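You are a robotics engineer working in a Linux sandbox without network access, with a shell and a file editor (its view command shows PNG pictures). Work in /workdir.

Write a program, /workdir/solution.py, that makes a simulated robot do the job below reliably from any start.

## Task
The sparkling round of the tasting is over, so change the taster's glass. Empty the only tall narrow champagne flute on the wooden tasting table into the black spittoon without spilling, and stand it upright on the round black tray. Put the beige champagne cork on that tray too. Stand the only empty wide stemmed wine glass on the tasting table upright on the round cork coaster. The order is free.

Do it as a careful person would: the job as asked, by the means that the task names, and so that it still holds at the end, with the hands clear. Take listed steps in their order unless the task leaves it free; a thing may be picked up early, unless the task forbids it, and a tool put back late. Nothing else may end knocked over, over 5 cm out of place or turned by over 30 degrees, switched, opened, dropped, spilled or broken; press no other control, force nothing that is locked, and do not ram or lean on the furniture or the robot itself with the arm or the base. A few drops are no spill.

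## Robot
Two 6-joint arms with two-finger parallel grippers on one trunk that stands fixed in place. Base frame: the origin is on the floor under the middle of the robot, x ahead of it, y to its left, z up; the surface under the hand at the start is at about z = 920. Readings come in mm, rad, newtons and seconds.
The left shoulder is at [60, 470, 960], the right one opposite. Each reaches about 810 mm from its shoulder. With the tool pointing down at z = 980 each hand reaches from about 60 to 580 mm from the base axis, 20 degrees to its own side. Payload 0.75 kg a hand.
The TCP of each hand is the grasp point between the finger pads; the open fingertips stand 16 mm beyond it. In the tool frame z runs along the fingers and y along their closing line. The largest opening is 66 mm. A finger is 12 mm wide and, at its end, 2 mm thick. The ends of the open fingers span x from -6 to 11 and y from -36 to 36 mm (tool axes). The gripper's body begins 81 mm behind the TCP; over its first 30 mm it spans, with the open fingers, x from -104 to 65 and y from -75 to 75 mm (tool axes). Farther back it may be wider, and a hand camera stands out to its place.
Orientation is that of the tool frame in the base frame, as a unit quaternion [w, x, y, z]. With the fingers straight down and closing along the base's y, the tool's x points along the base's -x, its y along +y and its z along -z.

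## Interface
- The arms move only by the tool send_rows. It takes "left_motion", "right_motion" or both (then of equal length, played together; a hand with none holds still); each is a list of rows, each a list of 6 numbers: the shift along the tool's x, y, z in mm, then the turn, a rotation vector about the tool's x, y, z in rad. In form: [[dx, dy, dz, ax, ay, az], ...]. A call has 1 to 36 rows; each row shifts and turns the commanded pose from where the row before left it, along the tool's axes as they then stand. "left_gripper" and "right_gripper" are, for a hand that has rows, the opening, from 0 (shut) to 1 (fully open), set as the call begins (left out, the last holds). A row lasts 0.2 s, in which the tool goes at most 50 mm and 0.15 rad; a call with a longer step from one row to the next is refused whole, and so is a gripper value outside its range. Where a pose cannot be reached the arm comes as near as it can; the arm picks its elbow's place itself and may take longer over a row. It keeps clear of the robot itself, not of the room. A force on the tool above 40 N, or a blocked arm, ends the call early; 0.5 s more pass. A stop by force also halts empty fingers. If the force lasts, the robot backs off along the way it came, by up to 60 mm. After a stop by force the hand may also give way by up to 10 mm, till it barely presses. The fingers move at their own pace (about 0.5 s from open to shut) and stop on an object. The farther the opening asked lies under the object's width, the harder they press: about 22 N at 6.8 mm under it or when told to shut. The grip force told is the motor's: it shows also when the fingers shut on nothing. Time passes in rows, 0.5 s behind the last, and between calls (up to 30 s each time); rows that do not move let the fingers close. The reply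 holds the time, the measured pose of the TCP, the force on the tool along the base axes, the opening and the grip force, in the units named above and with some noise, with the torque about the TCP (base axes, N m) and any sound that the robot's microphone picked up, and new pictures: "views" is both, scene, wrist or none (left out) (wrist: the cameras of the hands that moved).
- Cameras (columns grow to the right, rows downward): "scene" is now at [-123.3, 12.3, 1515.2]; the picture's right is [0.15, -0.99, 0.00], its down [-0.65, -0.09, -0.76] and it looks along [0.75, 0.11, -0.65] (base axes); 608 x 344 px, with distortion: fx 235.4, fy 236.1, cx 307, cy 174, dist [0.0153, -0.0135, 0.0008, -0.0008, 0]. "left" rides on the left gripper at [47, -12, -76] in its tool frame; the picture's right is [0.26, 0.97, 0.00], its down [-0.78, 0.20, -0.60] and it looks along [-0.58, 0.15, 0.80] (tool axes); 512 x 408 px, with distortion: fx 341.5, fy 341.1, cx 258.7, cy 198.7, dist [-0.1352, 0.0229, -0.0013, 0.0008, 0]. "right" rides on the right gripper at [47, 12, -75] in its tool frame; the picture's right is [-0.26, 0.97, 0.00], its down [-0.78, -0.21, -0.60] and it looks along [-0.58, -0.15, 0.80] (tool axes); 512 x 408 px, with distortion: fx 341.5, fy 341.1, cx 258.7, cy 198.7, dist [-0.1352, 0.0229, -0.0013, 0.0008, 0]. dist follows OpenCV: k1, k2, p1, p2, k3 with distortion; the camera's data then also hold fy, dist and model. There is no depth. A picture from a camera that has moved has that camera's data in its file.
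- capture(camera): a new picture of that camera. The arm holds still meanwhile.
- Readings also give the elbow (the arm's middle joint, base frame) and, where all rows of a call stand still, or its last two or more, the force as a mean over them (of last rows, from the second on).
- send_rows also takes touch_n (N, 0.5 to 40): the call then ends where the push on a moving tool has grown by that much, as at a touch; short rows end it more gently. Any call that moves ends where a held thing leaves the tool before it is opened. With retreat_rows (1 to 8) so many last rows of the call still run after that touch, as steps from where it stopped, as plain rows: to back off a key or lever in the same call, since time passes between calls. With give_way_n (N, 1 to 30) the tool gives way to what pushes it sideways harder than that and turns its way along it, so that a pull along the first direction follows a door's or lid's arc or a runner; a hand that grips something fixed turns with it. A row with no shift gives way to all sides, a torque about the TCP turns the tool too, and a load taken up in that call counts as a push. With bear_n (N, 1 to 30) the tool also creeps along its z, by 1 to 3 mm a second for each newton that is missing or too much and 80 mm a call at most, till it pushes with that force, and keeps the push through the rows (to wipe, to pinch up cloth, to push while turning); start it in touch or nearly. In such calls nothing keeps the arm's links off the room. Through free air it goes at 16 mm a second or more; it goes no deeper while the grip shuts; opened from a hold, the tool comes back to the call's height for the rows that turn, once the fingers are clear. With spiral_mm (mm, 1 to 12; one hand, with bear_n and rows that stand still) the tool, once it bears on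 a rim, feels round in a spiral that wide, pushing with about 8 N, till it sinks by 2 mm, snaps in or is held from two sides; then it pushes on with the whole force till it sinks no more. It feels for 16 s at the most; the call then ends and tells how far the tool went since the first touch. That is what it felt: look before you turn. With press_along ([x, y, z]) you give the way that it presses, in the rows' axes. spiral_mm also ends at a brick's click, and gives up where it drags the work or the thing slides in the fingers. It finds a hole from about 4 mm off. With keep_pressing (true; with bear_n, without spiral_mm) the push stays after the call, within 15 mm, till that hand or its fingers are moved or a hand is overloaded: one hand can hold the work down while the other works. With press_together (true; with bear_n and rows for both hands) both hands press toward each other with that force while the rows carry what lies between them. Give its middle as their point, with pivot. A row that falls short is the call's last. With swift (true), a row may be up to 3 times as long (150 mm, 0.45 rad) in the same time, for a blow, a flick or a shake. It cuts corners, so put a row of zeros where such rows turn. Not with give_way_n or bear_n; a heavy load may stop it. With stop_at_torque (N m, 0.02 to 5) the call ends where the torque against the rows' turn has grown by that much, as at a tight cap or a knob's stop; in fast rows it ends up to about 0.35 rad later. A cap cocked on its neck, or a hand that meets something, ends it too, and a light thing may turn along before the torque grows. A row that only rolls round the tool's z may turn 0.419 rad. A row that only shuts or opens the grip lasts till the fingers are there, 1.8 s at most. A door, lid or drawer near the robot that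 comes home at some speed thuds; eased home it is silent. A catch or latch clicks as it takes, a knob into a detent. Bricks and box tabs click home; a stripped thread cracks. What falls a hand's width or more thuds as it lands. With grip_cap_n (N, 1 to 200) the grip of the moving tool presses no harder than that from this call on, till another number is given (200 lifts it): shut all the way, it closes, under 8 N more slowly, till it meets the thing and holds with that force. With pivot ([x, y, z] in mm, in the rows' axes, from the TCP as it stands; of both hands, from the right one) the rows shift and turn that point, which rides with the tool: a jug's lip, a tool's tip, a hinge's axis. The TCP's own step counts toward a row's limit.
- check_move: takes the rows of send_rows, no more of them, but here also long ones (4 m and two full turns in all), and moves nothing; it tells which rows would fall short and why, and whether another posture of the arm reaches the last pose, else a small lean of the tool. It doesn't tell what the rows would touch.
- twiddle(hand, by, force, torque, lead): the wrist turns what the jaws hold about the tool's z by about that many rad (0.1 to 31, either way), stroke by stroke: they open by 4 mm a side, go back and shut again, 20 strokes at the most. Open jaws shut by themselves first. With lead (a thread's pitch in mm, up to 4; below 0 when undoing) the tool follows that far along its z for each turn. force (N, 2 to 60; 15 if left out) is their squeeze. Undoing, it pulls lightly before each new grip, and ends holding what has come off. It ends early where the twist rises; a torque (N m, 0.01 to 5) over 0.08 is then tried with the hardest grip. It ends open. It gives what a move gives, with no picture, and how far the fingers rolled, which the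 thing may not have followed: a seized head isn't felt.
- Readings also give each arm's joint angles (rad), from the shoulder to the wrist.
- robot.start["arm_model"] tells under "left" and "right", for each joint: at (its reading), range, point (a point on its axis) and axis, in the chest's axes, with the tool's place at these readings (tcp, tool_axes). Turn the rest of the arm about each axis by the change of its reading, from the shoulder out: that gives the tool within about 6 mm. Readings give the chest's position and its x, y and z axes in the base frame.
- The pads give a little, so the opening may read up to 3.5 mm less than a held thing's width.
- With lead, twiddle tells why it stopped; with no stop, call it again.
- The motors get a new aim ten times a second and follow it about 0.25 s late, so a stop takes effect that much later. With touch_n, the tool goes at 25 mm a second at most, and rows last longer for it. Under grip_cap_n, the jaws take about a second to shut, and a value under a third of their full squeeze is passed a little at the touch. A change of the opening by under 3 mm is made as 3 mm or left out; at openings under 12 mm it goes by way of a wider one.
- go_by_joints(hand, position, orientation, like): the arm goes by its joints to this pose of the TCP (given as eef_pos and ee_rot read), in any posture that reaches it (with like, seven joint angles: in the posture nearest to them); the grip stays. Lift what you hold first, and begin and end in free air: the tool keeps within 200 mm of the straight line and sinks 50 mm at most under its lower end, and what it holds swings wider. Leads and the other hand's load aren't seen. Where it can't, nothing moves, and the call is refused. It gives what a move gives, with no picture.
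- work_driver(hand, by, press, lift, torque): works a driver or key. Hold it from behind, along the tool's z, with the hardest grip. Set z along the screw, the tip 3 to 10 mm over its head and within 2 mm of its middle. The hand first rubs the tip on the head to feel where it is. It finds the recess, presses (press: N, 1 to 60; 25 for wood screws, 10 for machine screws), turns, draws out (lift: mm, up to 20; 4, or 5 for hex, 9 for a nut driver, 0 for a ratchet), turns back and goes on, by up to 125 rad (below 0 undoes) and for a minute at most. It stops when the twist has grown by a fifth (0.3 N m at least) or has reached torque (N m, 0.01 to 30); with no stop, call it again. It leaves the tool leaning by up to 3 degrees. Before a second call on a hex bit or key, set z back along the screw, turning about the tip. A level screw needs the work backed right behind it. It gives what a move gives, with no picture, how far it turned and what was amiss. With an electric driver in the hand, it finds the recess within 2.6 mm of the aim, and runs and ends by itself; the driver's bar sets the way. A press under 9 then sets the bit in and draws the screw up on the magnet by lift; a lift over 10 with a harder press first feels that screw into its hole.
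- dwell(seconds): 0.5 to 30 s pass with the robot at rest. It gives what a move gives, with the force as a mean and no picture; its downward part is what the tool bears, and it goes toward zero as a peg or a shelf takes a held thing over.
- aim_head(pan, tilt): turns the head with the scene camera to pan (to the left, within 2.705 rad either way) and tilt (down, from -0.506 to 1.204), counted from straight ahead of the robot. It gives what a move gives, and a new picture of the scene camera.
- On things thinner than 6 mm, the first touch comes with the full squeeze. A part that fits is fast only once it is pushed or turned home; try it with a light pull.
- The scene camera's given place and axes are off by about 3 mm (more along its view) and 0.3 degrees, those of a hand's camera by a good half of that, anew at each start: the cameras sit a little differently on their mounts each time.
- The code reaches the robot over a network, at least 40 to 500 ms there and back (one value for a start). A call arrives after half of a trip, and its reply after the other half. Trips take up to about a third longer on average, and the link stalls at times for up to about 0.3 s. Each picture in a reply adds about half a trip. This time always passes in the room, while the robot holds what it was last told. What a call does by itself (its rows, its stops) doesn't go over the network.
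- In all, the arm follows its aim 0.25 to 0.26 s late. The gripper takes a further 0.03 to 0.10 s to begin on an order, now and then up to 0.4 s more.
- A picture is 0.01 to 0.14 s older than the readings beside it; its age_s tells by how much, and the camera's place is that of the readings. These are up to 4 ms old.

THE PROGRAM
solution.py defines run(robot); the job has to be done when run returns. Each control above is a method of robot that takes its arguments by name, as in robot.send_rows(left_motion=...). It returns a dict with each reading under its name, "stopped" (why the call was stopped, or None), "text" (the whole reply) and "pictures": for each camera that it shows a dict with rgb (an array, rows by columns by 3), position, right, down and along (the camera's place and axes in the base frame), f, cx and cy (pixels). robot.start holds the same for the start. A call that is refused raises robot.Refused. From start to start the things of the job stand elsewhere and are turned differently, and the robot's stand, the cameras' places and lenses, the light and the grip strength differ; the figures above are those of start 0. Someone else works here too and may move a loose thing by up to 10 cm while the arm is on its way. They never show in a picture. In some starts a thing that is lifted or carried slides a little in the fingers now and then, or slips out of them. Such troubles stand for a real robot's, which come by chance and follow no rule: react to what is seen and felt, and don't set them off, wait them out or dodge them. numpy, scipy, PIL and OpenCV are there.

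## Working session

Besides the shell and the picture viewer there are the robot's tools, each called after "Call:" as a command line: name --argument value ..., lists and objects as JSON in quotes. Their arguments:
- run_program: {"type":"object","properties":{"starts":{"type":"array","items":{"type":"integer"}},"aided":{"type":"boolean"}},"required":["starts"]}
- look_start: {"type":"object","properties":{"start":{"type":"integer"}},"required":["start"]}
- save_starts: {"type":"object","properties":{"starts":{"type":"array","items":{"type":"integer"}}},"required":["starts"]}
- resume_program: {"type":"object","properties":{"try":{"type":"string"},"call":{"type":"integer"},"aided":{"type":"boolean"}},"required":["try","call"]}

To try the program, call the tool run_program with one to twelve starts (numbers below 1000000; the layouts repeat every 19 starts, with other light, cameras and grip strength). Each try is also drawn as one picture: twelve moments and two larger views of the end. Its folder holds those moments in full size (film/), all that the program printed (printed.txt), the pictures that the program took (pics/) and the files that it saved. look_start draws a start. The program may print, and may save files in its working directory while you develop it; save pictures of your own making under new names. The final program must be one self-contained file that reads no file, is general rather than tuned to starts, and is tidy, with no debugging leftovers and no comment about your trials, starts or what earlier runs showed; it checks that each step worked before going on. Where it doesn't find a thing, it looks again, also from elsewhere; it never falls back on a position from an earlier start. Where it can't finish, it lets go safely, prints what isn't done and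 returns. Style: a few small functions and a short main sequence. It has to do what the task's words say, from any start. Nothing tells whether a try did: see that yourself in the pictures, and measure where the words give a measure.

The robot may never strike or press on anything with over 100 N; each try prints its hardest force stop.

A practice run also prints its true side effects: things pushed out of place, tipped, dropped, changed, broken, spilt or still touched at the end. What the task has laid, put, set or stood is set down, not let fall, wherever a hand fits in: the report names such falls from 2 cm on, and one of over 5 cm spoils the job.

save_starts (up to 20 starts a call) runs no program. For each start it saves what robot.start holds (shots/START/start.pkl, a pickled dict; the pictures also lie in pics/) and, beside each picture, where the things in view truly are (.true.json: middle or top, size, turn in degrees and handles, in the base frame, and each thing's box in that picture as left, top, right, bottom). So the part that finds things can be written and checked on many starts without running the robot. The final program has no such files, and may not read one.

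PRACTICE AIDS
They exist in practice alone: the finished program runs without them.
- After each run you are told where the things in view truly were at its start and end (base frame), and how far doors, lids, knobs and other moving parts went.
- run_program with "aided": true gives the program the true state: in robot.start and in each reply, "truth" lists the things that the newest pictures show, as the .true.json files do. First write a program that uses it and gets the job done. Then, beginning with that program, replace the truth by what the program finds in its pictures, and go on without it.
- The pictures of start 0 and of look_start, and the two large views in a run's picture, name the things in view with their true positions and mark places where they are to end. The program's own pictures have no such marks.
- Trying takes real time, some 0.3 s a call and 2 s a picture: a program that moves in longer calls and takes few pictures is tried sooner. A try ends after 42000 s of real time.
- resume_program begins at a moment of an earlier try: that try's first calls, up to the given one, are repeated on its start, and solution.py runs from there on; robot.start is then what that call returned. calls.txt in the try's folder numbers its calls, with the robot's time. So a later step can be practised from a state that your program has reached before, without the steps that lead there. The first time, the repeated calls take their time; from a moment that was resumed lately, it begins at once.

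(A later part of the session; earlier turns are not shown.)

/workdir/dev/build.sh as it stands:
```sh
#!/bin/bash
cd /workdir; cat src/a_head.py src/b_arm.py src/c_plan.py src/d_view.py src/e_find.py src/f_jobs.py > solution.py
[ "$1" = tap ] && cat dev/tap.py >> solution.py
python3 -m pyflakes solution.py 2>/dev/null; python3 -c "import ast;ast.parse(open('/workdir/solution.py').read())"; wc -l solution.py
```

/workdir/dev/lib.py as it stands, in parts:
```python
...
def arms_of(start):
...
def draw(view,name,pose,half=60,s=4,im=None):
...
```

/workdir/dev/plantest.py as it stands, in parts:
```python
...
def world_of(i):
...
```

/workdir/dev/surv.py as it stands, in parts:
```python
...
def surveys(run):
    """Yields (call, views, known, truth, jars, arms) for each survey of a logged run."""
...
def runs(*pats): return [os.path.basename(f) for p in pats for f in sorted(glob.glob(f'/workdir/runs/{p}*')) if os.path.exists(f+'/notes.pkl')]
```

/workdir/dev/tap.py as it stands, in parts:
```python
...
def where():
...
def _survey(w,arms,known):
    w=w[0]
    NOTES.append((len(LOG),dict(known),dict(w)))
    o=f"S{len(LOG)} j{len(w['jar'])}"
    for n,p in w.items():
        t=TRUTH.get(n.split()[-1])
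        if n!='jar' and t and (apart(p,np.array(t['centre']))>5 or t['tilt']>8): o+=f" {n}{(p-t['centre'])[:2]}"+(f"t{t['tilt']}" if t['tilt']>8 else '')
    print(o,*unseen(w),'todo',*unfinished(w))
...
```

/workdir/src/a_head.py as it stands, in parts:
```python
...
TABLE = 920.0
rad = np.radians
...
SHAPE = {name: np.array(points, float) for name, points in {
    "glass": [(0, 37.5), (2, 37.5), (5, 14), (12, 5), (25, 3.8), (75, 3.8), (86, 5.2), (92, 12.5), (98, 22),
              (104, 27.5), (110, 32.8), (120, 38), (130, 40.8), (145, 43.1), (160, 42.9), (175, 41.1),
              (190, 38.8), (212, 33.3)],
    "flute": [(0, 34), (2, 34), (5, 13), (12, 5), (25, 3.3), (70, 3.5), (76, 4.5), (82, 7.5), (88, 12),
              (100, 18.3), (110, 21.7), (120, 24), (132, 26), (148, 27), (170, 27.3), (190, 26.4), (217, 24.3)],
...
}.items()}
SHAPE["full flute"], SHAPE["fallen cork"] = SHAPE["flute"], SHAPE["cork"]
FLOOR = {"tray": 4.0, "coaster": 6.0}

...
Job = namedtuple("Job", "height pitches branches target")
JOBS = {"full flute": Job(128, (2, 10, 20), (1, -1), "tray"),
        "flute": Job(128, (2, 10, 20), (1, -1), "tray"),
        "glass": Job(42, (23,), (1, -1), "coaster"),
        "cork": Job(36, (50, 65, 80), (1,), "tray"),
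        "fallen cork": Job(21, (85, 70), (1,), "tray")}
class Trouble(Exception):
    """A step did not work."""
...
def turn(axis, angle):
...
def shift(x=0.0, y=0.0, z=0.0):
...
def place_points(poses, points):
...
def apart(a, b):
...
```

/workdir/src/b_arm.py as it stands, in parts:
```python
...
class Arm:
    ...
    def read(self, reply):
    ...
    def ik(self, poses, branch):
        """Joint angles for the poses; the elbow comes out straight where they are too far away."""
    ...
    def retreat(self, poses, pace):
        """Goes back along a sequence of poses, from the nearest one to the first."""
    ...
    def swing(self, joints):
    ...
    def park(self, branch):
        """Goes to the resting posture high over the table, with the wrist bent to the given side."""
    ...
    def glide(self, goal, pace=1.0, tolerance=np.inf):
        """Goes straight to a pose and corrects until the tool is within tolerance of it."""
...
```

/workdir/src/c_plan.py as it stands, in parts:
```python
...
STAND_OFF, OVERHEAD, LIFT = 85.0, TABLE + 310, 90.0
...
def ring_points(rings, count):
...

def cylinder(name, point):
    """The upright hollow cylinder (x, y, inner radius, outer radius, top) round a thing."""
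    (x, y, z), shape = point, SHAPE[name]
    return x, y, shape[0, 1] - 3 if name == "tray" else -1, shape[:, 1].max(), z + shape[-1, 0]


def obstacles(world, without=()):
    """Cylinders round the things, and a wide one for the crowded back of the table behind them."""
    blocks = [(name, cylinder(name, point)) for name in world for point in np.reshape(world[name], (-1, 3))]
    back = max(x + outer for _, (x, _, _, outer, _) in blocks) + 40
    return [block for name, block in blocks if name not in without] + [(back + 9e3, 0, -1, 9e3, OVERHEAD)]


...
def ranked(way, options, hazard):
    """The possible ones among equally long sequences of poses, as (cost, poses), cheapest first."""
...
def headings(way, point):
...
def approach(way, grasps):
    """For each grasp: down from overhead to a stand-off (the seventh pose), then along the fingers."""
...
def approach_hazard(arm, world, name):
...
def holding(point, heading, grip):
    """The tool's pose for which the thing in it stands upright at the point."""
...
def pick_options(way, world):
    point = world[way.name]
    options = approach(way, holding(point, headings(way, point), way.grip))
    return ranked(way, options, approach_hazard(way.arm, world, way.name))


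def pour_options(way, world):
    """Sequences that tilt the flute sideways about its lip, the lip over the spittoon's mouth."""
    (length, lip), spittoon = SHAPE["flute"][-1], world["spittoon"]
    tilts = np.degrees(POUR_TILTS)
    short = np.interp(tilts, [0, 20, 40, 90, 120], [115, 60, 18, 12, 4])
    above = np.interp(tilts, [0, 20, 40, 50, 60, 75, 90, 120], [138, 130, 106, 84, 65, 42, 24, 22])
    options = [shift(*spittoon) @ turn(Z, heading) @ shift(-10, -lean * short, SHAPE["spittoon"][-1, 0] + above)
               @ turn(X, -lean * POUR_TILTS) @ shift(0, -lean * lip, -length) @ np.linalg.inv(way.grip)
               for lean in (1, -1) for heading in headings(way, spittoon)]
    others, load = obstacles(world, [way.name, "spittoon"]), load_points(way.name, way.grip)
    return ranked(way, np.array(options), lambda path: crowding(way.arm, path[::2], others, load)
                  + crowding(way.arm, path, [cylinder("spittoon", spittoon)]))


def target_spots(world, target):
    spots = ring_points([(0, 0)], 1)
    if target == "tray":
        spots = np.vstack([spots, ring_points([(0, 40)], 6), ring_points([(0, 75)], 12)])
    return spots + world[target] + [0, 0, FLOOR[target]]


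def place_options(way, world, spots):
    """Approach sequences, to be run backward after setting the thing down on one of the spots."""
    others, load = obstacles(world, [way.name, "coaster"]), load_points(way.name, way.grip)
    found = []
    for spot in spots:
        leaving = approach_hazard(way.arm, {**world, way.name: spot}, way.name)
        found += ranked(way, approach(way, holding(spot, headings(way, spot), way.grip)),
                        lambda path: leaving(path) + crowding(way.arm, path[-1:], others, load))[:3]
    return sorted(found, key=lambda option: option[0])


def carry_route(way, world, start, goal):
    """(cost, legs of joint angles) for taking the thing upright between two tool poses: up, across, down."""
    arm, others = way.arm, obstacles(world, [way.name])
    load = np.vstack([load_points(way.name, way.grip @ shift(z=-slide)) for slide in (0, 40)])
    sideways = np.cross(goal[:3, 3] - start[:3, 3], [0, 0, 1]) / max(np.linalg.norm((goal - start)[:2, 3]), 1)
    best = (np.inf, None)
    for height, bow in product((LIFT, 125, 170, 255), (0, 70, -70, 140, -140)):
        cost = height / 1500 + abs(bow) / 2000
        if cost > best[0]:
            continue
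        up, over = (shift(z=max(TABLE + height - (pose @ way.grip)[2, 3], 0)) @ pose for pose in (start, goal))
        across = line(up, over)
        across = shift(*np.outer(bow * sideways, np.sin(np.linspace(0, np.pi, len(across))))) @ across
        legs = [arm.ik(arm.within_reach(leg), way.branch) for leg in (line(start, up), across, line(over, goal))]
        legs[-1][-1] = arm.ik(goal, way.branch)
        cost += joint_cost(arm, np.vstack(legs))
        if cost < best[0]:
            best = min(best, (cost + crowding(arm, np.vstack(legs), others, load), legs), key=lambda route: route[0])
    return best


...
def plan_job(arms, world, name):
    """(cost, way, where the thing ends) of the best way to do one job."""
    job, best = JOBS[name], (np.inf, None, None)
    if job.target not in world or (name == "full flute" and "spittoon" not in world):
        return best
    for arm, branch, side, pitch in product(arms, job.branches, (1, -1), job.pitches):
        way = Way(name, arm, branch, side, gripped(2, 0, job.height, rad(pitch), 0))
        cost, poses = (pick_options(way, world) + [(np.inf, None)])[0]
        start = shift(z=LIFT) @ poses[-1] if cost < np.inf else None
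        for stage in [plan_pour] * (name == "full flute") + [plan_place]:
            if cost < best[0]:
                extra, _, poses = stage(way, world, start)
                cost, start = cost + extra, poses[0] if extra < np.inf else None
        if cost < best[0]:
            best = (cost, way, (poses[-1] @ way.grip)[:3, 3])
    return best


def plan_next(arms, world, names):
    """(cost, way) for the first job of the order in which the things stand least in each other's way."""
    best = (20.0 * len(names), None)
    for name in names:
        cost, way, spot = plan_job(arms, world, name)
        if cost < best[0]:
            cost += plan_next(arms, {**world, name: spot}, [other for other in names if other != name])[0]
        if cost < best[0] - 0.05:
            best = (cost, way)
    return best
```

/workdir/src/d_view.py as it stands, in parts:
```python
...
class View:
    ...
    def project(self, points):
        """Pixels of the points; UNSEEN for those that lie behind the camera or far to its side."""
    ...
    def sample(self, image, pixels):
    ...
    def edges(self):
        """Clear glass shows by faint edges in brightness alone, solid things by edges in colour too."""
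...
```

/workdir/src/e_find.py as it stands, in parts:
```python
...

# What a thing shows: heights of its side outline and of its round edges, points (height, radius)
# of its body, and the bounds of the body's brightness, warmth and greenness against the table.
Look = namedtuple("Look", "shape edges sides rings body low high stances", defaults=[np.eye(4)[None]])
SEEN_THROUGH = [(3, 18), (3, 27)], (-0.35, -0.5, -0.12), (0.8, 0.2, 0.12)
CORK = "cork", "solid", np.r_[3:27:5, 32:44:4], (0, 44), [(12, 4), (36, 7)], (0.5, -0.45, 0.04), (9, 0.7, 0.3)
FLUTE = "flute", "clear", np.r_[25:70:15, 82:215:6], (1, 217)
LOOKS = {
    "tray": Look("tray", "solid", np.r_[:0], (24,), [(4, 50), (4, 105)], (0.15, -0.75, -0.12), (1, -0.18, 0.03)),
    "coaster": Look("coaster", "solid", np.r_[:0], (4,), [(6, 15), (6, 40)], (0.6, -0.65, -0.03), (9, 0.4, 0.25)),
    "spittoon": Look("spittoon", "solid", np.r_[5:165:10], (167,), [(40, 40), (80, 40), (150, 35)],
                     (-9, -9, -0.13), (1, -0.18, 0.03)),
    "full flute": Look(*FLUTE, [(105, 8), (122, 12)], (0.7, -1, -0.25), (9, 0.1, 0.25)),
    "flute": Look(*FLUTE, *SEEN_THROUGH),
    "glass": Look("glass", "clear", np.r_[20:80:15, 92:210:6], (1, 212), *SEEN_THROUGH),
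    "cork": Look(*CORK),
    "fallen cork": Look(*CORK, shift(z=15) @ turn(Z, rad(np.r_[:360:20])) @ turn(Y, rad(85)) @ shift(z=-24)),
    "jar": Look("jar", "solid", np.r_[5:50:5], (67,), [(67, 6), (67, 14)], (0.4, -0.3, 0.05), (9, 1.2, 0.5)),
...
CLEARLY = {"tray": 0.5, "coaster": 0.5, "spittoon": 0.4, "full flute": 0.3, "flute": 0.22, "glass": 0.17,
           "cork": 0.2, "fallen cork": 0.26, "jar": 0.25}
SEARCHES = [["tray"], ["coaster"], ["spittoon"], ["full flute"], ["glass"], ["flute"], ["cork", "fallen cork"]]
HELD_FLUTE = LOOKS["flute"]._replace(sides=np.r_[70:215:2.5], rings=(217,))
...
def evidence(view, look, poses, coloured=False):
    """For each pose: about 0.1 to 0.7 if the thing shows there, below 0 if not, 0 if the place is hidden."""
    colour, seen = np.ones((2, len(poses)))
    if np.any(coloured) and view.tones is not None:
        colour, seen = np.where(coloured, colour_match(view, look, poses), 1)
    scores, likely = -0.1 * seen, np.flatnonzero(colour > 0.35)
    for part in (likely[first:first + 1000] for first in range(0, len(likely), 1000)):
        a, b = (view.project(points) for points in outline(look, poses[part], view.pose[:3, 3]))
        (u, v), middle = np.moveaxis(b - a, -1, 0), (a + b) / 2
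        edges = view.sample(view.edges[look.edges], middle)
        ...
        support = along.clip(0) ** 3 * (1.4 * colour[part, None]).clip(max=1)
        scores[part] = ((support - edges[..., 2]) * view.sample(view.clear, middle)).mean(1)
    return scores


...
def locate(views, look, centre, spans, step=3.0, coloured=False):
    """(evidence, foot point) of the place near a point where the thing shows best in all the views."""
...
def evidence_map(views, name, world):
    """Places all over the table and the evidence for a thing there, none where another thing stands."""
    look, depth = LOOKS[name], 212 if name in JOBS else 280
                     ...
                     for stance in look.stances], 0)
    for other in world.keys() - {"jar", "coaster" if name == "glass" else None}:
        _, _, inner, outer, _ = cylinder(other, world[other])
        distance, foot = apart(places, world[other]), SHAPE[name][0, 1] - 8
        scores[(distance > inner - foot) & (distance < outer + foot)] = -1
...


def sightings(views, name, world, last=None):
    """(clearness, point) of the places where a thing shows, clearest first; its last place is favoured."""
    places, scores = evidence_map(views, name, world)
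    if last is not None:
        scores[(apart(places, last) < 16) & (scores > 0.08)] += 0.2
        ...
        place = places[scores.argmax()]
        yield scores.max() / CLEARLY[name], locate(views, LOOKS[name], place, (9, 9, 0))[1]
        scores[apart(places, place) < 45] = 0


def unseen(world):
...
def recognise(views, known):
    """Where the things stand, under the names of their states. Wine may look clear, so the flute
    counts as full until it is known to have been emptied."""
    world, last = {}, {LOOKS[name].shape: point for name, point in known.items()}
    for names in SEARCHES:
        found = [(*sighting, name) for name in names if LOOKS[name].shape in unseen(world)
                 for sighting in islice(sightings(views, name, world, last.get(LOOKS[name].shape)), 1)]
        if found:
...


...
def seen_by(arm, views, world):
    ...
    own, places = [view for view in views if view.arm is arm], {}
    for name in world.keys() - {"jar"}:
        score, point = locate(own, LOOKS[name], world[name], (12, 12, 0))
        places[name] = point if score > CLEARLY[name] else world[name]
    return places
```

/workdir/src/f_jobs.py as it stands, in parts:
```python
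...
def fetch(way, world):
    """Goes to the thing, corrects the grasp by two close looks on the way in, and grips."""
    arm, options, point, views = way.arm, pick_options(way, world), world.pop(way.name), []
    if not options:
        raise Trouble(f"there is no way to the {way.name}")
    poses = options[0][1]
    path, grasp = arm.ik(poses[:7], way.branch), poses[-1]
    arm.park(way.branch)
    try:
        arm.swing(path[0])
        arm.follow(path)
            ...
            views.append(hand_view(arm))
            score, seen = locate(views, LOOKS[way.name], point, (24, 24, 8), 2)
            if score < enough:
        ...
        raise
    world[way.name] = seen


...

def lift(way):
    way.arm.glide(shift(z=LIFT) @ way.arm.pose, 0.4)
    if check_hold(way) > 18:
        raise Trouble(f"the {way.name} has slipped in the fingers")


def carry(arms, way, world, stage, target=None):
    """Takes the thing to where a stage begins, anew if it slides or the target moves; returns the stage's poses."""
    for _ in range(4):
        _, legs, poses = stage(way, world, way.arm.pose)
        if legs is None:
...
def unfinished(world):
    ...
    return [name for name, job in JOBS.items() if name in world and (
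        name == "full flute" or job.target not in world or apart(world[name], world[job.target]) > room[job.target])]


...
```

View /workdir/v/a.png

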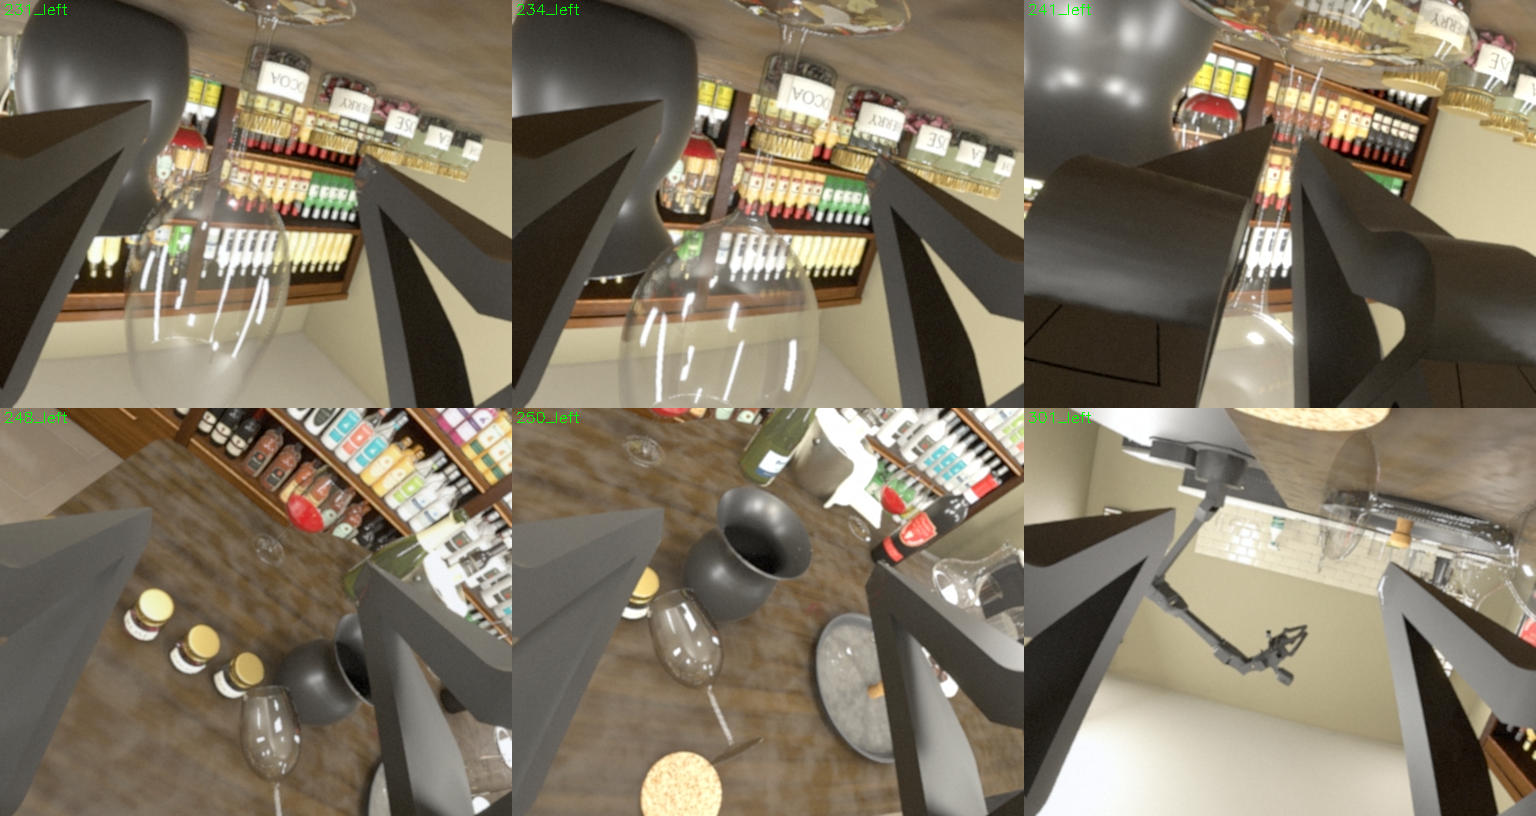

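```bash
cd /workdir/dev; cat > pt2.py <<'E'
from plantest import *
for i in range(19):
    s,w=world_of(i); arms=list(arms_of(s).values()); out=f'{i}'
    for done in (0,1):
        if done:
            del w['full flute']; w['flute']=w['tray']+[30,0,4]; w['cork']=w['tray']+[-30,40,4]
        for h,p in ((42,23),(56,17),(64,13),(68,10)):
            JOBS['glass']=Job(h,(p,),(1,-1),'coaster'); c,way,spot=plan_job(arms,w,'glass')
            out+=f' | {c:.2f}'+(f' {way.arm.name[0]}{way.branch:+d}' if way else '')
        out+='  ||'
    print(out,flush=True)
E
python3 pt2.py
```

```text
0 | 0.28 l+1 | 0.26 l+1 | 0.25 l+1 | 0.25 l+1  || | 0.25 l+1 | 0.22 l+1 | 0.21 l+1 | 0.21 l+1  ||
1 | 0.22 l+1 | 0.20 l+1 | 0.18 l+1 | 0.18 l+1  || | 0.20 l+1 | 0.17 l+1 | 0.16 l+1 | 0.15 l+1  ||
2 | 0.26 l+1 | 0.23 l+1 | 0.23 l+1 | 0.22 l+1  || | 0.25 l+1 | 0.22 l+1 | 0.22 l+1 | 0.22 l+1  ||
3 | 0.20 l+1 | 0.17 l+1 | 0.16 l+1 | 0.16 l+1  || | 0.20 l+1 | 0.17 l+1 | 0.16 l+1 | 0.15 l+1  ||
4 | 1.55 l+1 | 1.36 l+1 | 1.26 l+1 | 1.19 l+1  || | 0.28 l+1 | 0.27 l+1 | 0.26 l+1 | 0.25 l+1  ||
5 | 0.20 l+1 | 0.17 l+1 | 0.16 l+1 | 0.15 l+1  || | 0.19 l+1 | 0.16 l+1 | 0.15 l+1 | 0.14 l+1  ||
6 | 0.23 l+1 | 0.20 l+1 | 0.19 l+1 | 0.18 l+1  || | 0.19 l+1 | 0.16 l+1 | 0.15 l+1 | 0.14 l+1  ||
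7 | 0.21 l+1 | 0.18 l+1 | 0.17 l+1 | 0.16 l+1  || | 0.20 l+1 | 0.18 l+1 | 0.17 l+1 | 0.16 l+1  ||
8 | 0.20 l+1 | 0.17 l+1 | 0.16 l+1 | 0.16 l+1  || | 0.20 l+1 | 0.17 l+1 | 0.16 l+1 | 0.15 l+1  ||
9 | 0.20 l+1 | 0.17 l+1 | 0.16 l+1 | 0.15 l+1  || | 0.19 l+1 | 0.16 l+1 | 0.15 l+1 | 0.14 l+1  ||
10 | 0.24 l+1 | 0.22 l+1 | 0.21 l+1 | 0.20 l+1  || | 0.23 l+1 | 0.21 l+1 | 0.21 l+1 | 0.20 l+1  ||
11 | 0.23 l+1 | 0.21 l+1 | 0.20 l+1 | 0.19 l+1  || | 0.21 l+1 | 0.19 l+1 | 0.18 l+1 | 0.17 l+1  ||
12 | 0.21 l+1 | 0.18 l+1 | 0.17 l+1 | 0.16 l+1  || | 0.20 l+1 | 0.18 l+1 | 0.17 l+1 | 0.16 l+1  ||
13 | 0.21 l+1 | 0.18 l+1 | 0.17 l+1 | 0.16 l+1  || | 0.19 l+1 | 0.16 l+1 | 0.15 l+1 | 0.15 l+1  ||
14 | 0.27 l+1 | 0.24 l+1 | 0.23 l+1 | 0.23 l+1  || | 0.27 l+1 | 0.24 l+1 | 0.23 l+1 | 0.23 l+1  ||
15 | 0.33 l+1 | 0.29 l+1 | 0.28 l+1 | 0.28 l+1  || | 0.27 l+1 | 0.24 l+1 | 0.22 l+1 | 0.22 l+1  ||
16 | 0.29 l+1 | 0.27 l+1 | 0.26 l+1 | 0.26 l+1  || | 0.28 l+1 | 0.26 l+1 | 0.25 l+1 | 0.25 l+1  ||
17 | 0.28 l+1 | 0.26 l+1 | 0.25 l+1 | 0.25 l+1  || | 0.26 l+1 | 0.24 l+1 | 0.23 l+1 | 0.23 l+1  ||
18 | 0.19 l+1 | 0.16 l+1 | 0.15 l+1 | 0.14 l+1  || | 0.19 l+1 | 0.16 l+1 | 0.15 l+1 | 0.14 l+1  ||
```

```bash
cd /workdir; cp -r src src_024; python3 - <<'E'
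def sub(f,a,b):
    s=open(f).read(); assert s.count(a)==1,(f,a); open(f,'w').write(s.replace(a,b))
A,C,E_,F=(f'src/{n}.py' for n in('a_head','c_plan','e_find','f_jobs'))
sub(A,'''SHAPE["full flute"], SHAPE["fallen cork"] = SHAPE["flute"], SHAPE["cork"]
''','''TOPPLED = {"toppled glass": "glass", "toppled flute": "flute"}
SHAPE.update({name: SHAPE[name.split()[-1]] for name in ["full flute", "fallen cork", *TOPPLED]})
''')
sub(A,'''        "glass": Job(42, (23,), (1, -1), "coaster"),
''','''        "toppled flute": Job(128, (2, 10, 20), (1,), "tray"),
        "glass": Job(64, (13,), (1, -1), "coaster"),
        "toppled glass": Job(64, (13,), (1,), "coaster"),
''')
sub(C,'''def cylinder(name, point):
    """The upright hollow cylinder (x, y, inner radius, outer radius, top) round a thing."""
    (x, y, z), shape = point, SHAPE[name]
    return x, y, shape[0, 1] - 3 if name == "tray" else -1, shape[:, 1].max(), z + shape[-1, 0]
''','''def cylinders(name, place):
    """Upright hollow cylinders (x, y, inner radius, outer radius, top) round a thing. A place is a
    foot point, or several for the jars; that of a toppled thing is its whole pose."""
    (height, outer), inner = SHAPE[name].max(0), SHAPE[name][0, 1] - 3 if name == "tray" else -1
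    if name in TOPPLED:
        place, height = place_points(place, np.outer(np.linspace(0, height, 6), [0, 0, 1])), outer
    return [(x, y, inner, outer, z + height) for x, y, z in np.reshape(place, (-1, 3))]
''')
sub(C,'''cylinder(name, point)) for name in world for point in np.reshape(world[name], (-1, 3))]''','''block) for name in world for block in cylinders(name, world[name])]''')
sub(C,'[cylinder("spittoon", spittoon)]','cylinders("spittoon", spittoon)')
sub(C,'''    point = world[way.name]
    options = approach(way, holding(point, headings(way, point), way.grip))
    return ranked(way, options, approach_hazard(way.arm, world, way.name))
''','''    place = world[way.name]
    if way.name in TOPPLED:
        grasps = place @ turn(Z, rad(np.arange(-30, 31, 6))) @ np.linalg.inv(way.grip)
    else:
        grasps = holding(place, headings(way, place), way.grip)
    return ranked(way, approach(way, grasps), approach_hazard(way.arm, world, way.name))


def aloft(way):
    """The pose high over the table in which a toppled thing is held upright again."""
    return holding(way.arm.shoulder + (380, 0, 200), way.side * rad(45), way.grip)
''')
sub(C,'''leaving = approach_hazard(way.arm, {**world, way.name: spot}, way.name)''','''leaving = approach_hazard(way.arm, moved(world, way.name, spot), TOPPLED.get(way.name, way.name))''')
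sub(C,'''def target_spots(''','''def moved(world, name, spot):
    """The world after a thing has been stood on a spot."""
    return {**{other: world[other] for other in world.keys() - {name}}, TOPPLED.get(name, name): spot}


def target_spots(''')
sub(C,'''        start = shift(z=LIFT) @ poses[-1] if cost < np.inf else None
''','''        if cost < best[0]:
            start = aloft(way) if name in TOPPLED else shift(z=LIFT) @ poses[-1]
''')
sub(C,'plan_next(arms, {**world, name: spot}, [','plan_next(arms, moved(world, name, spot), [')

sub(E_,'''# What a thing shows: heights''','''def lying(height, tilt, length, step):
    """Poses, in all headings, of a thing that lies on its side with its middle at that height."""
    return shift(z=height) @ turn(Z, rad(np.arange(0, 360, step))) @ turn(Y, rad(tilt)) @ shift(z=-length / 2)


# What a thing shows: heights''')
sub(E_,'''FLUTE = "flute", "clear", np.r_[25:70:15, 82:215:6], (1, 217)
''','''FLUTE = "flute", "clear", np.r_[25:70:15, 82:215:6], (1, 217)
GLASS = "glass", "clear", np.r_[20:80:15, 92:210:6], (1, 212)
''')
sub(E_,'''    "glass": Look("glass", "clear", np.r_[20:80:15, 92:210:6], (1, 212), *SEEN_THROUGH),
''','''    "toppled flute": Look(*FLUTE, *SEEN_THROUGH, lying(29.8, 92.3, 217, 4)),
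    "glass": Look(*GLASS, *SEEN_THROUGH),
    "toppled glass": Look(*GLASS, *SEEN_THROUGH, lying(41.5, 87.8, 212, 4)),
''')
sub(E_,'shift(z=15) @ turn(Z, rad(np.r_[:360:20])) @ turn(Y, rad(85)) @ shift(z=-24)','lying(15, 85, 48, 20)')
sub(E_,'''"fallen cork": 0.26, "jar": 0.25}''','''"fallen cork": 0.26, "toppled flute": 0.25, "toppled glass": 0.2, "jar": 0.25}''')
sub(E_,'''["glass"], ["flute"], ["cork", "fallen cork"]]''','''["glass", "toppled glass"],
            ["flute", "toppled flute"], ["cork", "fallen cork"]]''')
sub(E_,'''    for other in world.keys() - {"jar", "coaster" if name == "glass" else None}:
        _, _, inner, outer, _ = cylinder(other, world[other])
''','''    for other in world.keys() - {"jar", *TOPPLED, "coaster" if "glass" in name else None}:
        _, _, inner, outer, _ = cylinders(other, world[other])[0]
''')
sub(E_,'''    """(clearness, point) of the places where a thing shows, clearest first; its last place is favoured."""
    places, scores = evidence_map(views, name, world)
''','''    """(clearness, place) of the places where a thing shows, clearest first; its last place is favoured."""
    look, (places, scores) = LOOKS[name], evidence_map(views, name, world)
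''')
sub(E_,'''        yield scores.max() / CLEARLY[name], locate(views, LOOKS[name], place, (9, 9, 0))[1]
''','''        point = locate(views, look, place, (9, 9, 0))[1]
        poses = shift(*point) @ look.stances
        pose = poses[sum(evidence(view, look, poses) for view in views).argmax()]
        yield scores.max() / CLEARLY[name], pose if name in TOPPLED else point
''')
sub(E_,'''    counts as full until it is known to have been emptied."""
    world, last = {}, {LOOKS[name].shape: point for name, point in known.items()}
    for names in SEARCHES:
        found = [(*sighting, name) for name in names if LOOKS[name].shape in unseen(world)
''','''    counts as full until it is known to have been emptied. Only what was lost may have toppled."""
    world, last = {}, {LOOKS[name].shape: known[name] for name in known.keys() - TOPPLED.keys()}
    upright = [name for name, shape in TOPPLED.items() if shape in last or not known]
    for names in SEARCHES:
        found = [(*sighting, name) for name in names if LOOKS[name].shape in unseen(world) and name not in upright
''')
sub(E_,'''    for name in world.keys() - {"jar"}:
        score, point''','''    for name in world.keys() - {"jar", *TOPPLED}:
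        score, point''')

sub(F,'''    arm, options, point, views = way.arm, pick_options(way, world), world.pop(way.name), []
    if not options:
        raise Trouble(f"there is no way to the {way.name}")
    poses = options[0][1]
''','''    arm, options, point, views = way.arm, pick_options(way, world), world.pop(way.name), []
    if not options:
        raise Trouble(f"there is no way to the {way.name}")
    poses, look = options[0][1], LOOKS[way.name]
    if way.name in TOPPLED:
        pose, point = point, poses[-1, :3, 3] * [1, 1, 0] + [0, 0, TABLE]
        look = look._replace(stances=turn(Z, rad([-3, 0, 3])) @ shift(*-point) @ pose)
''')
sub(F,'locate(views, LOOKS[way.name], point, (24, 24, 8), 2)','locate(views, look, point, (24, 24, 8), 2)')
sub(F,'''    world[way.name] = seen
''','''    world[TOPPLED.get(way.name, way.name)] = seen
''')
sub(F,'''def lift(way):
    way.arm.glide(shift(z=LIFT) @ way.arm.pose, 0.4)
    if''','''def lift(way):
    """Takes the thing up from the table; a toppled one is turned upright high over it."""
    if way.name in TOPPLED:
        way.name = TOPPLED[way.name]
        way.arm.retreat(approach(way, way.arm.pose[None])[0], 0.4)
        way.arm.park(1)
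        way.arm.swing(way.arm.ik(aloft(way), 1))
    else:
        way.arm.glide(shift(z=LIFT) @ way.arm.pose, 0.4)
    if''')
sub(F,'''        name == "full flute" or job.target not in world or apart(world[name], world[job.target]) > room[job.target])]''','''        name in ("full flute", *TOPPLED) or job.target not in world
        or apart(world[name], world[job.target]) > room[job.target])]''')
sub('dev/tap.py',"""        if n!='jar' and t and""","""        if n in TOPPLED: o+=f" {n}{(p@[0,0,106,1])[:3]} h{np.degrees(np.arctan2(p[1,2],p[0,2])):.0f} true {t['centre']}"
        elif n!='jar' and t and""")
E
dev/build.sh tap; cd dev; cat > top.py <<'E'
from surv import *
np.set_printoptions(precision=0,suppress=True,linewidth=200)
for run in runs(*sys.argv[1:]):
  k=0
  for n,(i,views,known,T,J,A,W) in enumerate(surveys(run)):
    g=T['glass']
    if g['tilt']<20: continue
    k+=1
    if k>1: break
    w={k:W[k] for k in('tray','coaster','spittoon','full flute') if k in W}; print(run,i,len(views),{a:g[a] for a in g if a not in('box','name')})
    for name in('glass','toppled glass'):
        t0=time.time(); pl,s=evidence_map(views[:11],name,w); r=apart(pl,np.array(g['centre'])); j=np.where(r>40,s,-9).argmax()
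        print('  ',name,f'near {s[r<14].max():.2f} best {s.max():.2f}{pl[s.argmax()]} far {s[j]:.2f}{pl[j]} {time.time()-t0:.0f}s',flush=True)
E
(timeout 570 python3 top.py 023_start18 > /tmp/t1.txt 2>&1 &) ; timeout 570 python3 top.py 022_start13 022_start14; cat /tmp/t1.txt
```

```text
1076 solution.py
022_start13 292 22 {'centre': [207.0, 448.0, 860.0], 'size': [86.0, 84.0, 212.0], 'yaw': -163.0, 'tilt': 25, 'foot_top_z': [742.0, 978.0]}
   glass near -0.11 best 0.06[ 296. -224.  920.] far 0.06[ 296. -224.  920.] 4s
   toppled glass near -0.03 best 0.39[352.  28. 920.] far 0.39[352.  28. 920.] 259s
022_start14 191 22 {'centre': [549.0, 463.0, 1009.0], 'size': [86.0, 84.0, 212.0], 'yaw': -74.0, 'tilt': 59, 'foot_top_z': [904.0, 1113.0]}
   glass near -0.27 best 0.08[ 608. -572.  920.] far 0.08[ 608. -572.  920.] 4s
   toppled glass near -0.10 best 0.44[340. -92. 920.] far 0.44[340. -92. 920.] 279s
023_start18 190 22 {'centre': [332.0, -153.0, 961.0], 'size': [86.0, 84.0, 212.0], 'yaw': 59.0, 'tilt': 89, 'foot_top_z': [902.0, 1020.0]}
   glass near -0.32 best 0.08[ 288. -300.  920.] far 0.08[ 288. -300.  920.] 4s
   toppled glass near 0.76 best 0.76[ 328. -156.  920.] far 0.37[336. -56. 920.] 266s
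```

```bash
cd /workdir/dev; cat > top2.py <<'E'
from surv import *
np.set_printoptions(precision=0,suppress=True,linewidth=200)
ims=[]
for run,call,p in (('022_start13',292,(352,28,920)),('022_start14',191,(340,-92,920)),('023_start18',190,(328,-156,920))):
  for i,views,known,T,J,A,W in surveys(run):
    if i!=call: continue
    look=LOOKS['toppled glass']; t0=time.time(); s,pt=locate(views[:11],look,np.array(p,float),(9,9,0)); poses=shift(*pt)@look.stances
    e=np.array([evidence(v,look,poses) for v in views[:11]]); k=e.sum(0).argmax(); print(run,s,pt,k*4,(e[:,k]*100),time.time()-t0)
    for j in np.argsort(-e[:,k])[:3]: ims.append(draw(views[j],'glass',poses[k],90,2))
    break
cv2.imwrite('/workdir/v/g.png',np.vstack([np.hstack(ims[k:k+3]) for k in(0,3,6)]))
E
python3 top2.py
```

```text
022_start13 0.11254458816916889 [356.  25. 920.] 184 [-0. -2. -6.  1.  1. -1. 20.  7.  1.  0. -9.] 12.809557914733887
022_start14 0.3480726303142529 [347. -84. 920.] 180 [ 0.  3. 13.  1.  0.  1. -0. 12. 13. -2. -7.] 12.42019009590149
023_start18 0.6979422210906601 [ 326. -158.  920.] 328 [ 0.  1.  2. -2.  0.  2. 20. 24. 22.  4. -2.] 12.550282716751099
```

View /workdir/v/g.png

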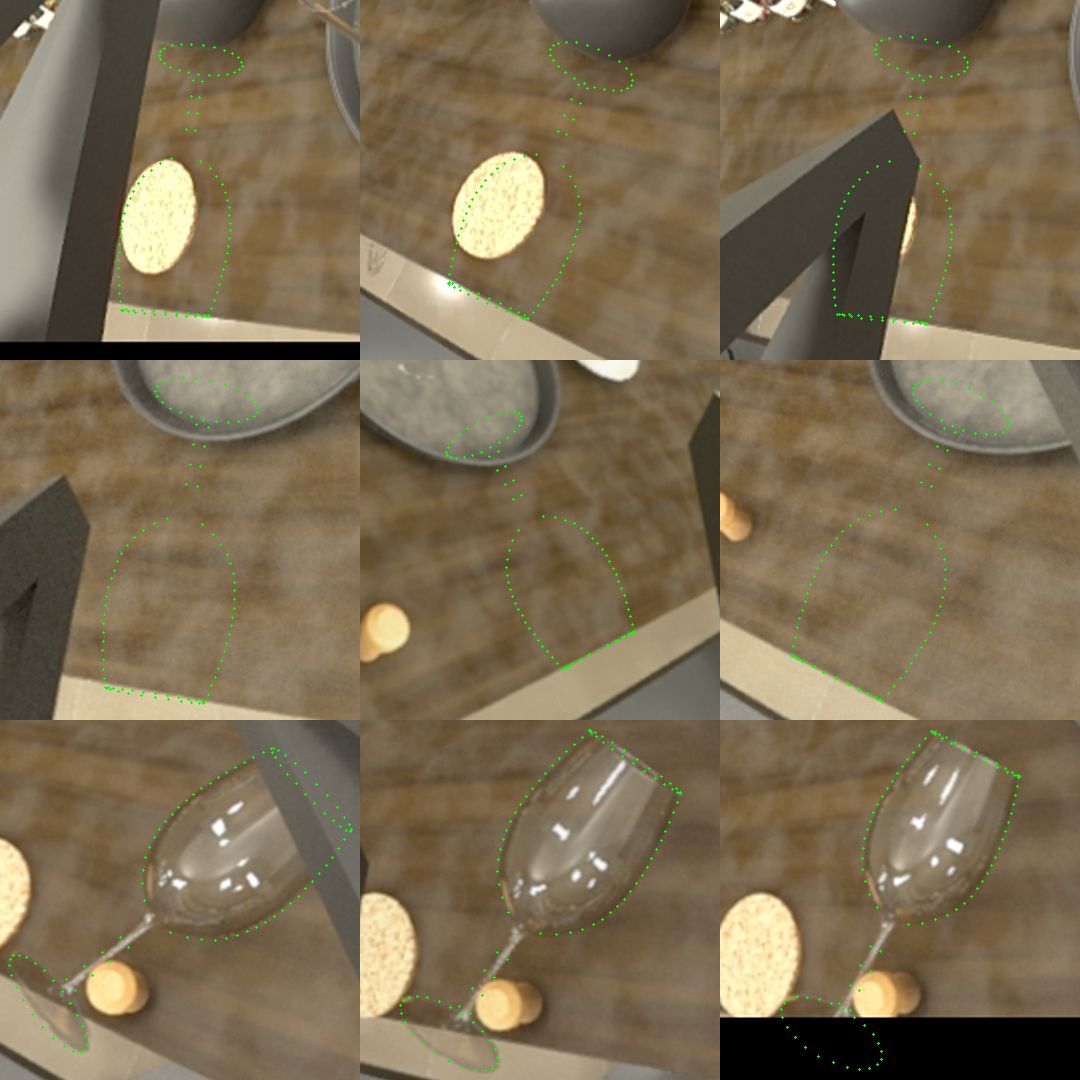

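```bash
cd /workdir; python3 - <<'E'
def sub(f,a,b):
    s=open(f).read(); assert s.count(a)==1,(f,a); open(f,'w').write(s.replace(a,b))
E_='src/e_find.py'
sub(E_,'''GLASS = "glass", "clear", np.r_[20:80:15, 92:210:6], (1, 212)
''','')
sub(E_,'Look(*FLUTE, *SEEN_THROUGH, lying(29.8','Look("flute", "clear", np.r_[20:215:8], (), *SEEN_THROUGH, lying(29.8')
sub(E_,'"glass": Look(*GLASS, *SEEN_THROUGH),','"glass": Look("glass", "clear", np.r_[20:80:15, 92:210:6], (1, 212), *SEEN_THROUGH),')
sub(E_,'Look(*GLASS, *SEEN_THROUGH, lying','Look("glass", "clear", np.r_[20:210:8], (), *SEEN_THROUGH, lying')
E
cd dev; (timeout 570 python3 top.py 023_start18 022_start14 > /tmp/t1.txt 2>&1 &) ; timeout 570 python3 top.py 022_start13; sleep 150; cat /tmp/t1.txt
```

```text
022_start13 292 22 {'centre': [207.0, 448.0, 860.0], 'size': [86.0, 84.0, 212.0], 'yaw': -163.0, 'tilt': 25, 'foot_top_z': [742.0, 978.0]}
   glass near -0.11 best 0.06[ 296. -224.  920.] far 0.06[ 296. -224.  920.] 4s
   toppled glass near 0.19 best 1.20[ 244. -100.  920.] far 1.20[ 244. -100.  920.] 165s
023_start18 190 22 {'centre': [332.0, -153.0, 961.0], 'size': [86.0, 84.0, 212.0], 'yaw': 59.0, 'tilt': 89, 'foot_top_z': [902.0, 1020.0]}
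   glass near -0.32 best 0.08[ 288. -300.  920.] far 0.08[ 288. -300.  920.] 4s
   toppled glass near 1.35 best 1.35[ 324. -152.  920.] far 0.88[ 232. -164.  920.] 169s
022_start14 191 22 {'centre': [549.0, 463.0, 1009.0], 'size': [86.0, 84.0, 212.0], 'yaw': -74.0, 'tilt': 59, 'foot_top_z': [904.0, 1113.0]}
   glass near -0.27 best 0.08[ 608. -572.  920.] far 0.08[ 608. -572.  920.] 4s
```

```bash
cd /workdir; pkill -f top.py; python3 - <<'E'
def sub(f,a,b):
    s=open(f).read(); assert s.count(a)==1,(f,a); open(f,'w').write(s.replace(a,b))
E_='src/e_find.py'
sub(E_,'''        scores[part] = ((support - edges[..., 2]) * view.sample(view.clear, middle)).mean(1)
''','''        support = (support - edges[..., 2]) * view.sample(view.clear, middle)
        scores[part] = support.reshape(len(part), 1 if look.rings else 2, -1).mean(2).min(1)
''')
sub(E_,'''below 0 if not, 0 if the place is hidden."""''','''below 0 if not, 0 if the place is hidden.
    Where there are no round edges to go by, the weaker of the two sides counts."""''')
E
cd dev; (timeout 570 python3 top.py 023_start18 022_start14 > /tmp/t1.txt 2>&1 &) ; timeout 570 python3 top.py 022_start13; sleep 190; cat /tmp/t1.txt
```

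```text
022_start13 292 22 {'centre': [207.0, 448.0, 860.0], 'size': [86.0, 84.0, 212.0], 'yaw': -163.0, 'tilt': 25, 'foot_top_z': [742.0, 978.0]}
   glass near -0.11 best 0.06[ 296. -224.  920.] far 0.06[ 296. -224.  920.] 5s
   toppled glass near 0.06 best 0.90[ 248. -112.  920.] far 0.90[ 248. -112.  920.] 191s
023_start18 190 22 {'centre': [332.0, -153.0, 961.0], 'size': [86.0, 84.0, 212.0], 'yaw': 59.0, 'tilt': 89, 'foot_top_z': [902.0, 1020.0]}
   glass near -0.32 best 0.08[ 288. -300.  920.] far 0.08[ 288. -300.  920.] 5s
   toppled glass near 1.13 best 1.13[ 328. -148.  920.] far 0.56[244. 148. 920.] 196s
022_start14 191 22 {'centre': [549.0, 463.0, 1009.0], 'size': [86.0, 84.0, 212.0], 'yaw': -74.0, 'tilt': 59, 'foot_top_z': [904.0, 1113.0]}
   glass near -0.27 best 0.08[ 608. -572.  920.] far 0.08[ 608. -572.  920.] 5s
```

```bash
cd /workdir/dev; cat /tmp/t1.txt | tail -1; sed -i "s/(352,28,920)/(248,-112,920)/; s/('022_start14',191,(340,-92,920))/('023_start18',190,(244,148,920))/" top2.py; python3 top2.py
```

```text
   toppled glass near 0.09 best 0.82[236. -76. 920.] far 0.82[236. -76. 920.] 185s
022_start13 0.39702892376857385 [ 244. -115.  920.] 272 [ 0. 17.  6.  0.  0.  0. -3. 17.  2. -4.  5.] 7.722348928451538
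023_start18 0.2685219175850766 [239. 156. 920.] 272 [ 0. -5.  9.  3. -3.  0. -4. 22.  0.  0.  5.] 7.721381664276123
023_start18 0.7568176942060085 [ 329. -158.  920.] 328 [ 0.  3. -9. -7.  0. -0. 31. 28. 24. 10. -4.] 7.71961522102356
```

View /workdir/v/g.png

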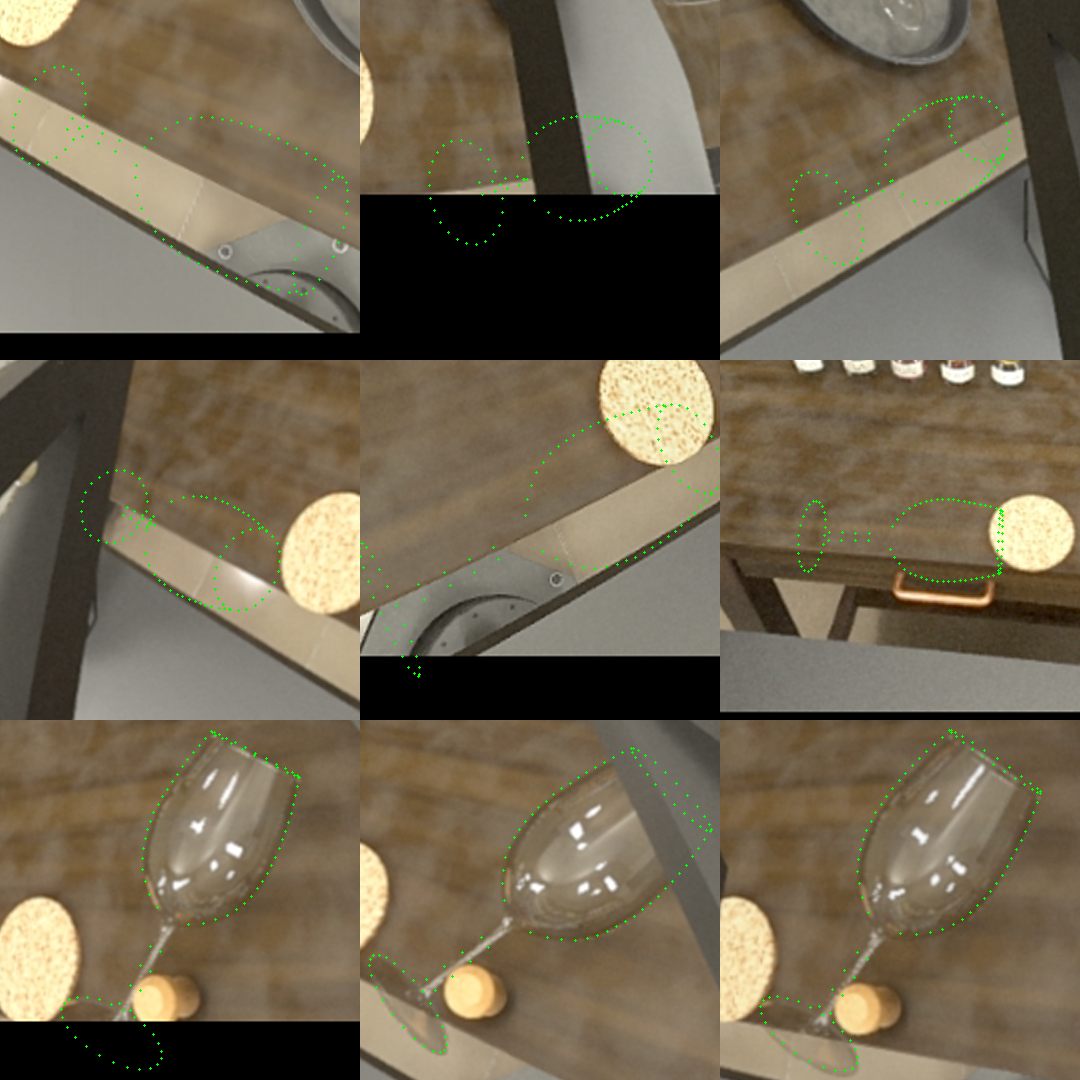

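```bash
cd /workdir; python3 - <<'E'
def sub(f,a,b):
    s=open(f).read(); assert s.count(a)==1,(f,a); open(f,'w').write(s.replace(a,b))
E_='src/e_find.py'
sub(E_,'np.r_[20:215:8], (), *SEEN_THROUGH, lying','np.r_[84:215:8], (), *LYING_BOWL, lying')
sub(E_,'np.r_[20:210:8], (), *SEEN_THROUGH, lying','np.r_[92:210:8], (), *LYING_BOWL, lying')
sub(E_,'''CORK = "cork"''','''LYING_BOWL = [(160, 20)], (-0.1, -0.5, -0.12), (0.7, 0.05, 0.12)
CORK = "cork"''')
E
cd dev; cat > top3.py <<'E'
from surv import *
np.set_printoptions(precision=2,suppress=True,linewidth=200)
for i,views,known,T,J,A,W in surveys('023_start18'):
    if i==190: break
pose=shift(329,-158,920)@LOOKS['toppled glass'].stances[82]
for v in views[:11]:
    px=v.project(place_points(pose,ring_points([(160,20)],6))); c=v.sample(v.clear,px)
    if c.any() and v.tones is not None: print(v.sample(v.tones,px)[c>0].T.round(2).tolist())
E
python3 top3.py | sed 's/\(\.[0-9][0-9]\)[0-9]*/\1/g'; (timeout 500 python3 top.py 023_start18 022_start14 > /tmp/t1.txt 2>&1 &) ; timeout 400 python3 top.py 022_start13; sleep 120; cat /tmp/t1.txt
```

```text
[[0.68, 0.18, 0.05, -0.02, 0.10, 0.63], [-0.37, -0.17, -0.05, -0.03, -0.14, -0.31], [-0.03, 0.0, 0.00, 0.0, -0.00, -0.03]]
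[[0.11, 0.01, 0.10], [0.01, -0.09, -0.15], [0.03, -0.00, -0.00]]
[[0.41, 0.38, 0.31, 0.72, 0.43, 0.20], [-0.20, -0.15, -0.07, -0.31, -0.21, -0.10], [-0.0, -0.0, -0.0, -0.02, -0.00, 0.00]]
[[0.46, 0.37, 0.38, 0.40, 0.31, 0.21], [-0.31, -0.25, -0.25, -0.28, -0.23, -0.15], [-0.03, -0.02, -0.03, -0.02, -0.02, -0.0]]
[[0.41, 0.34, 0.28, 0.37, 0.40, 0.21], [-0.25, -0.15, -0.10, -0.18, -0.25, -0.15], [-0.01, -0.00, -0.0, -0.00, -0.01, -0.00]]
[[0.31, 0.40, 0.05, 0.93, 0.43, 0.23], [-0.01, -0.05, -0.20, -0.27, -0.11, -0.03], [0.00, -0.00, -0.00, -0.03, -0.00, -0.0]]
[[0.50, 0.28, 0.68, 0.28, 0.07, 0.11], [-0.31, -0.15, -0.36, -0.21, -0.02, -0.15], [-0.01, -0.00, -0.03, -0.01, 0.01, 0.01]]
022_start13 292 22 {'centre': [207.0, 448.0, 860.0], 'size': [86.0, 84.0, 212.0], 'yaw': -163.0, 'tilt': 25, 'foot_top_z': [742.0, 978.0]}
   glass near -0.11 best 0.06[ 296. -224.  920.] far 0.06[ 296. -224.  920.] 4s
   toppled glass near -0.03 best 0.60[ 600. -432.  920.] far 0.60[ 600. -432.  920.] 79s
023_start18 190 22 {'centre': [332.0, -153.0, 961.0], 'size': [86.0, 84.0, 212.0], 'yaw': 59.0, 'tilt': 89, 'foot_top_z': [902.0, 1020.0]}
   glass near -0.32 best 0.08[ 288. -300.  920.] far 0.08[ 288. -300.  920.] 5s
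   toppled glass near 1.18 best 1.18[ 328. -152.  920.] far 0.71[ 432. -200.  920.] 84s
022_start14 191 22 {'centre': [549.0, 463.0, 1009.0], 'size': [86.0, 84.0, 212.0], 'yaw': -74.0, 'tilt': 59, 'foot_top_z': [904.0, 1113.0]}
   glass near -0.27 best 0.08[ 608. -572.  920.] far 0.08[ 608. -572.  920.] 5s
   toppled glass near -0.26 best 0.64[ 596. -284.  920.] far 0.64[ 596. -284.  920.] 69s
```

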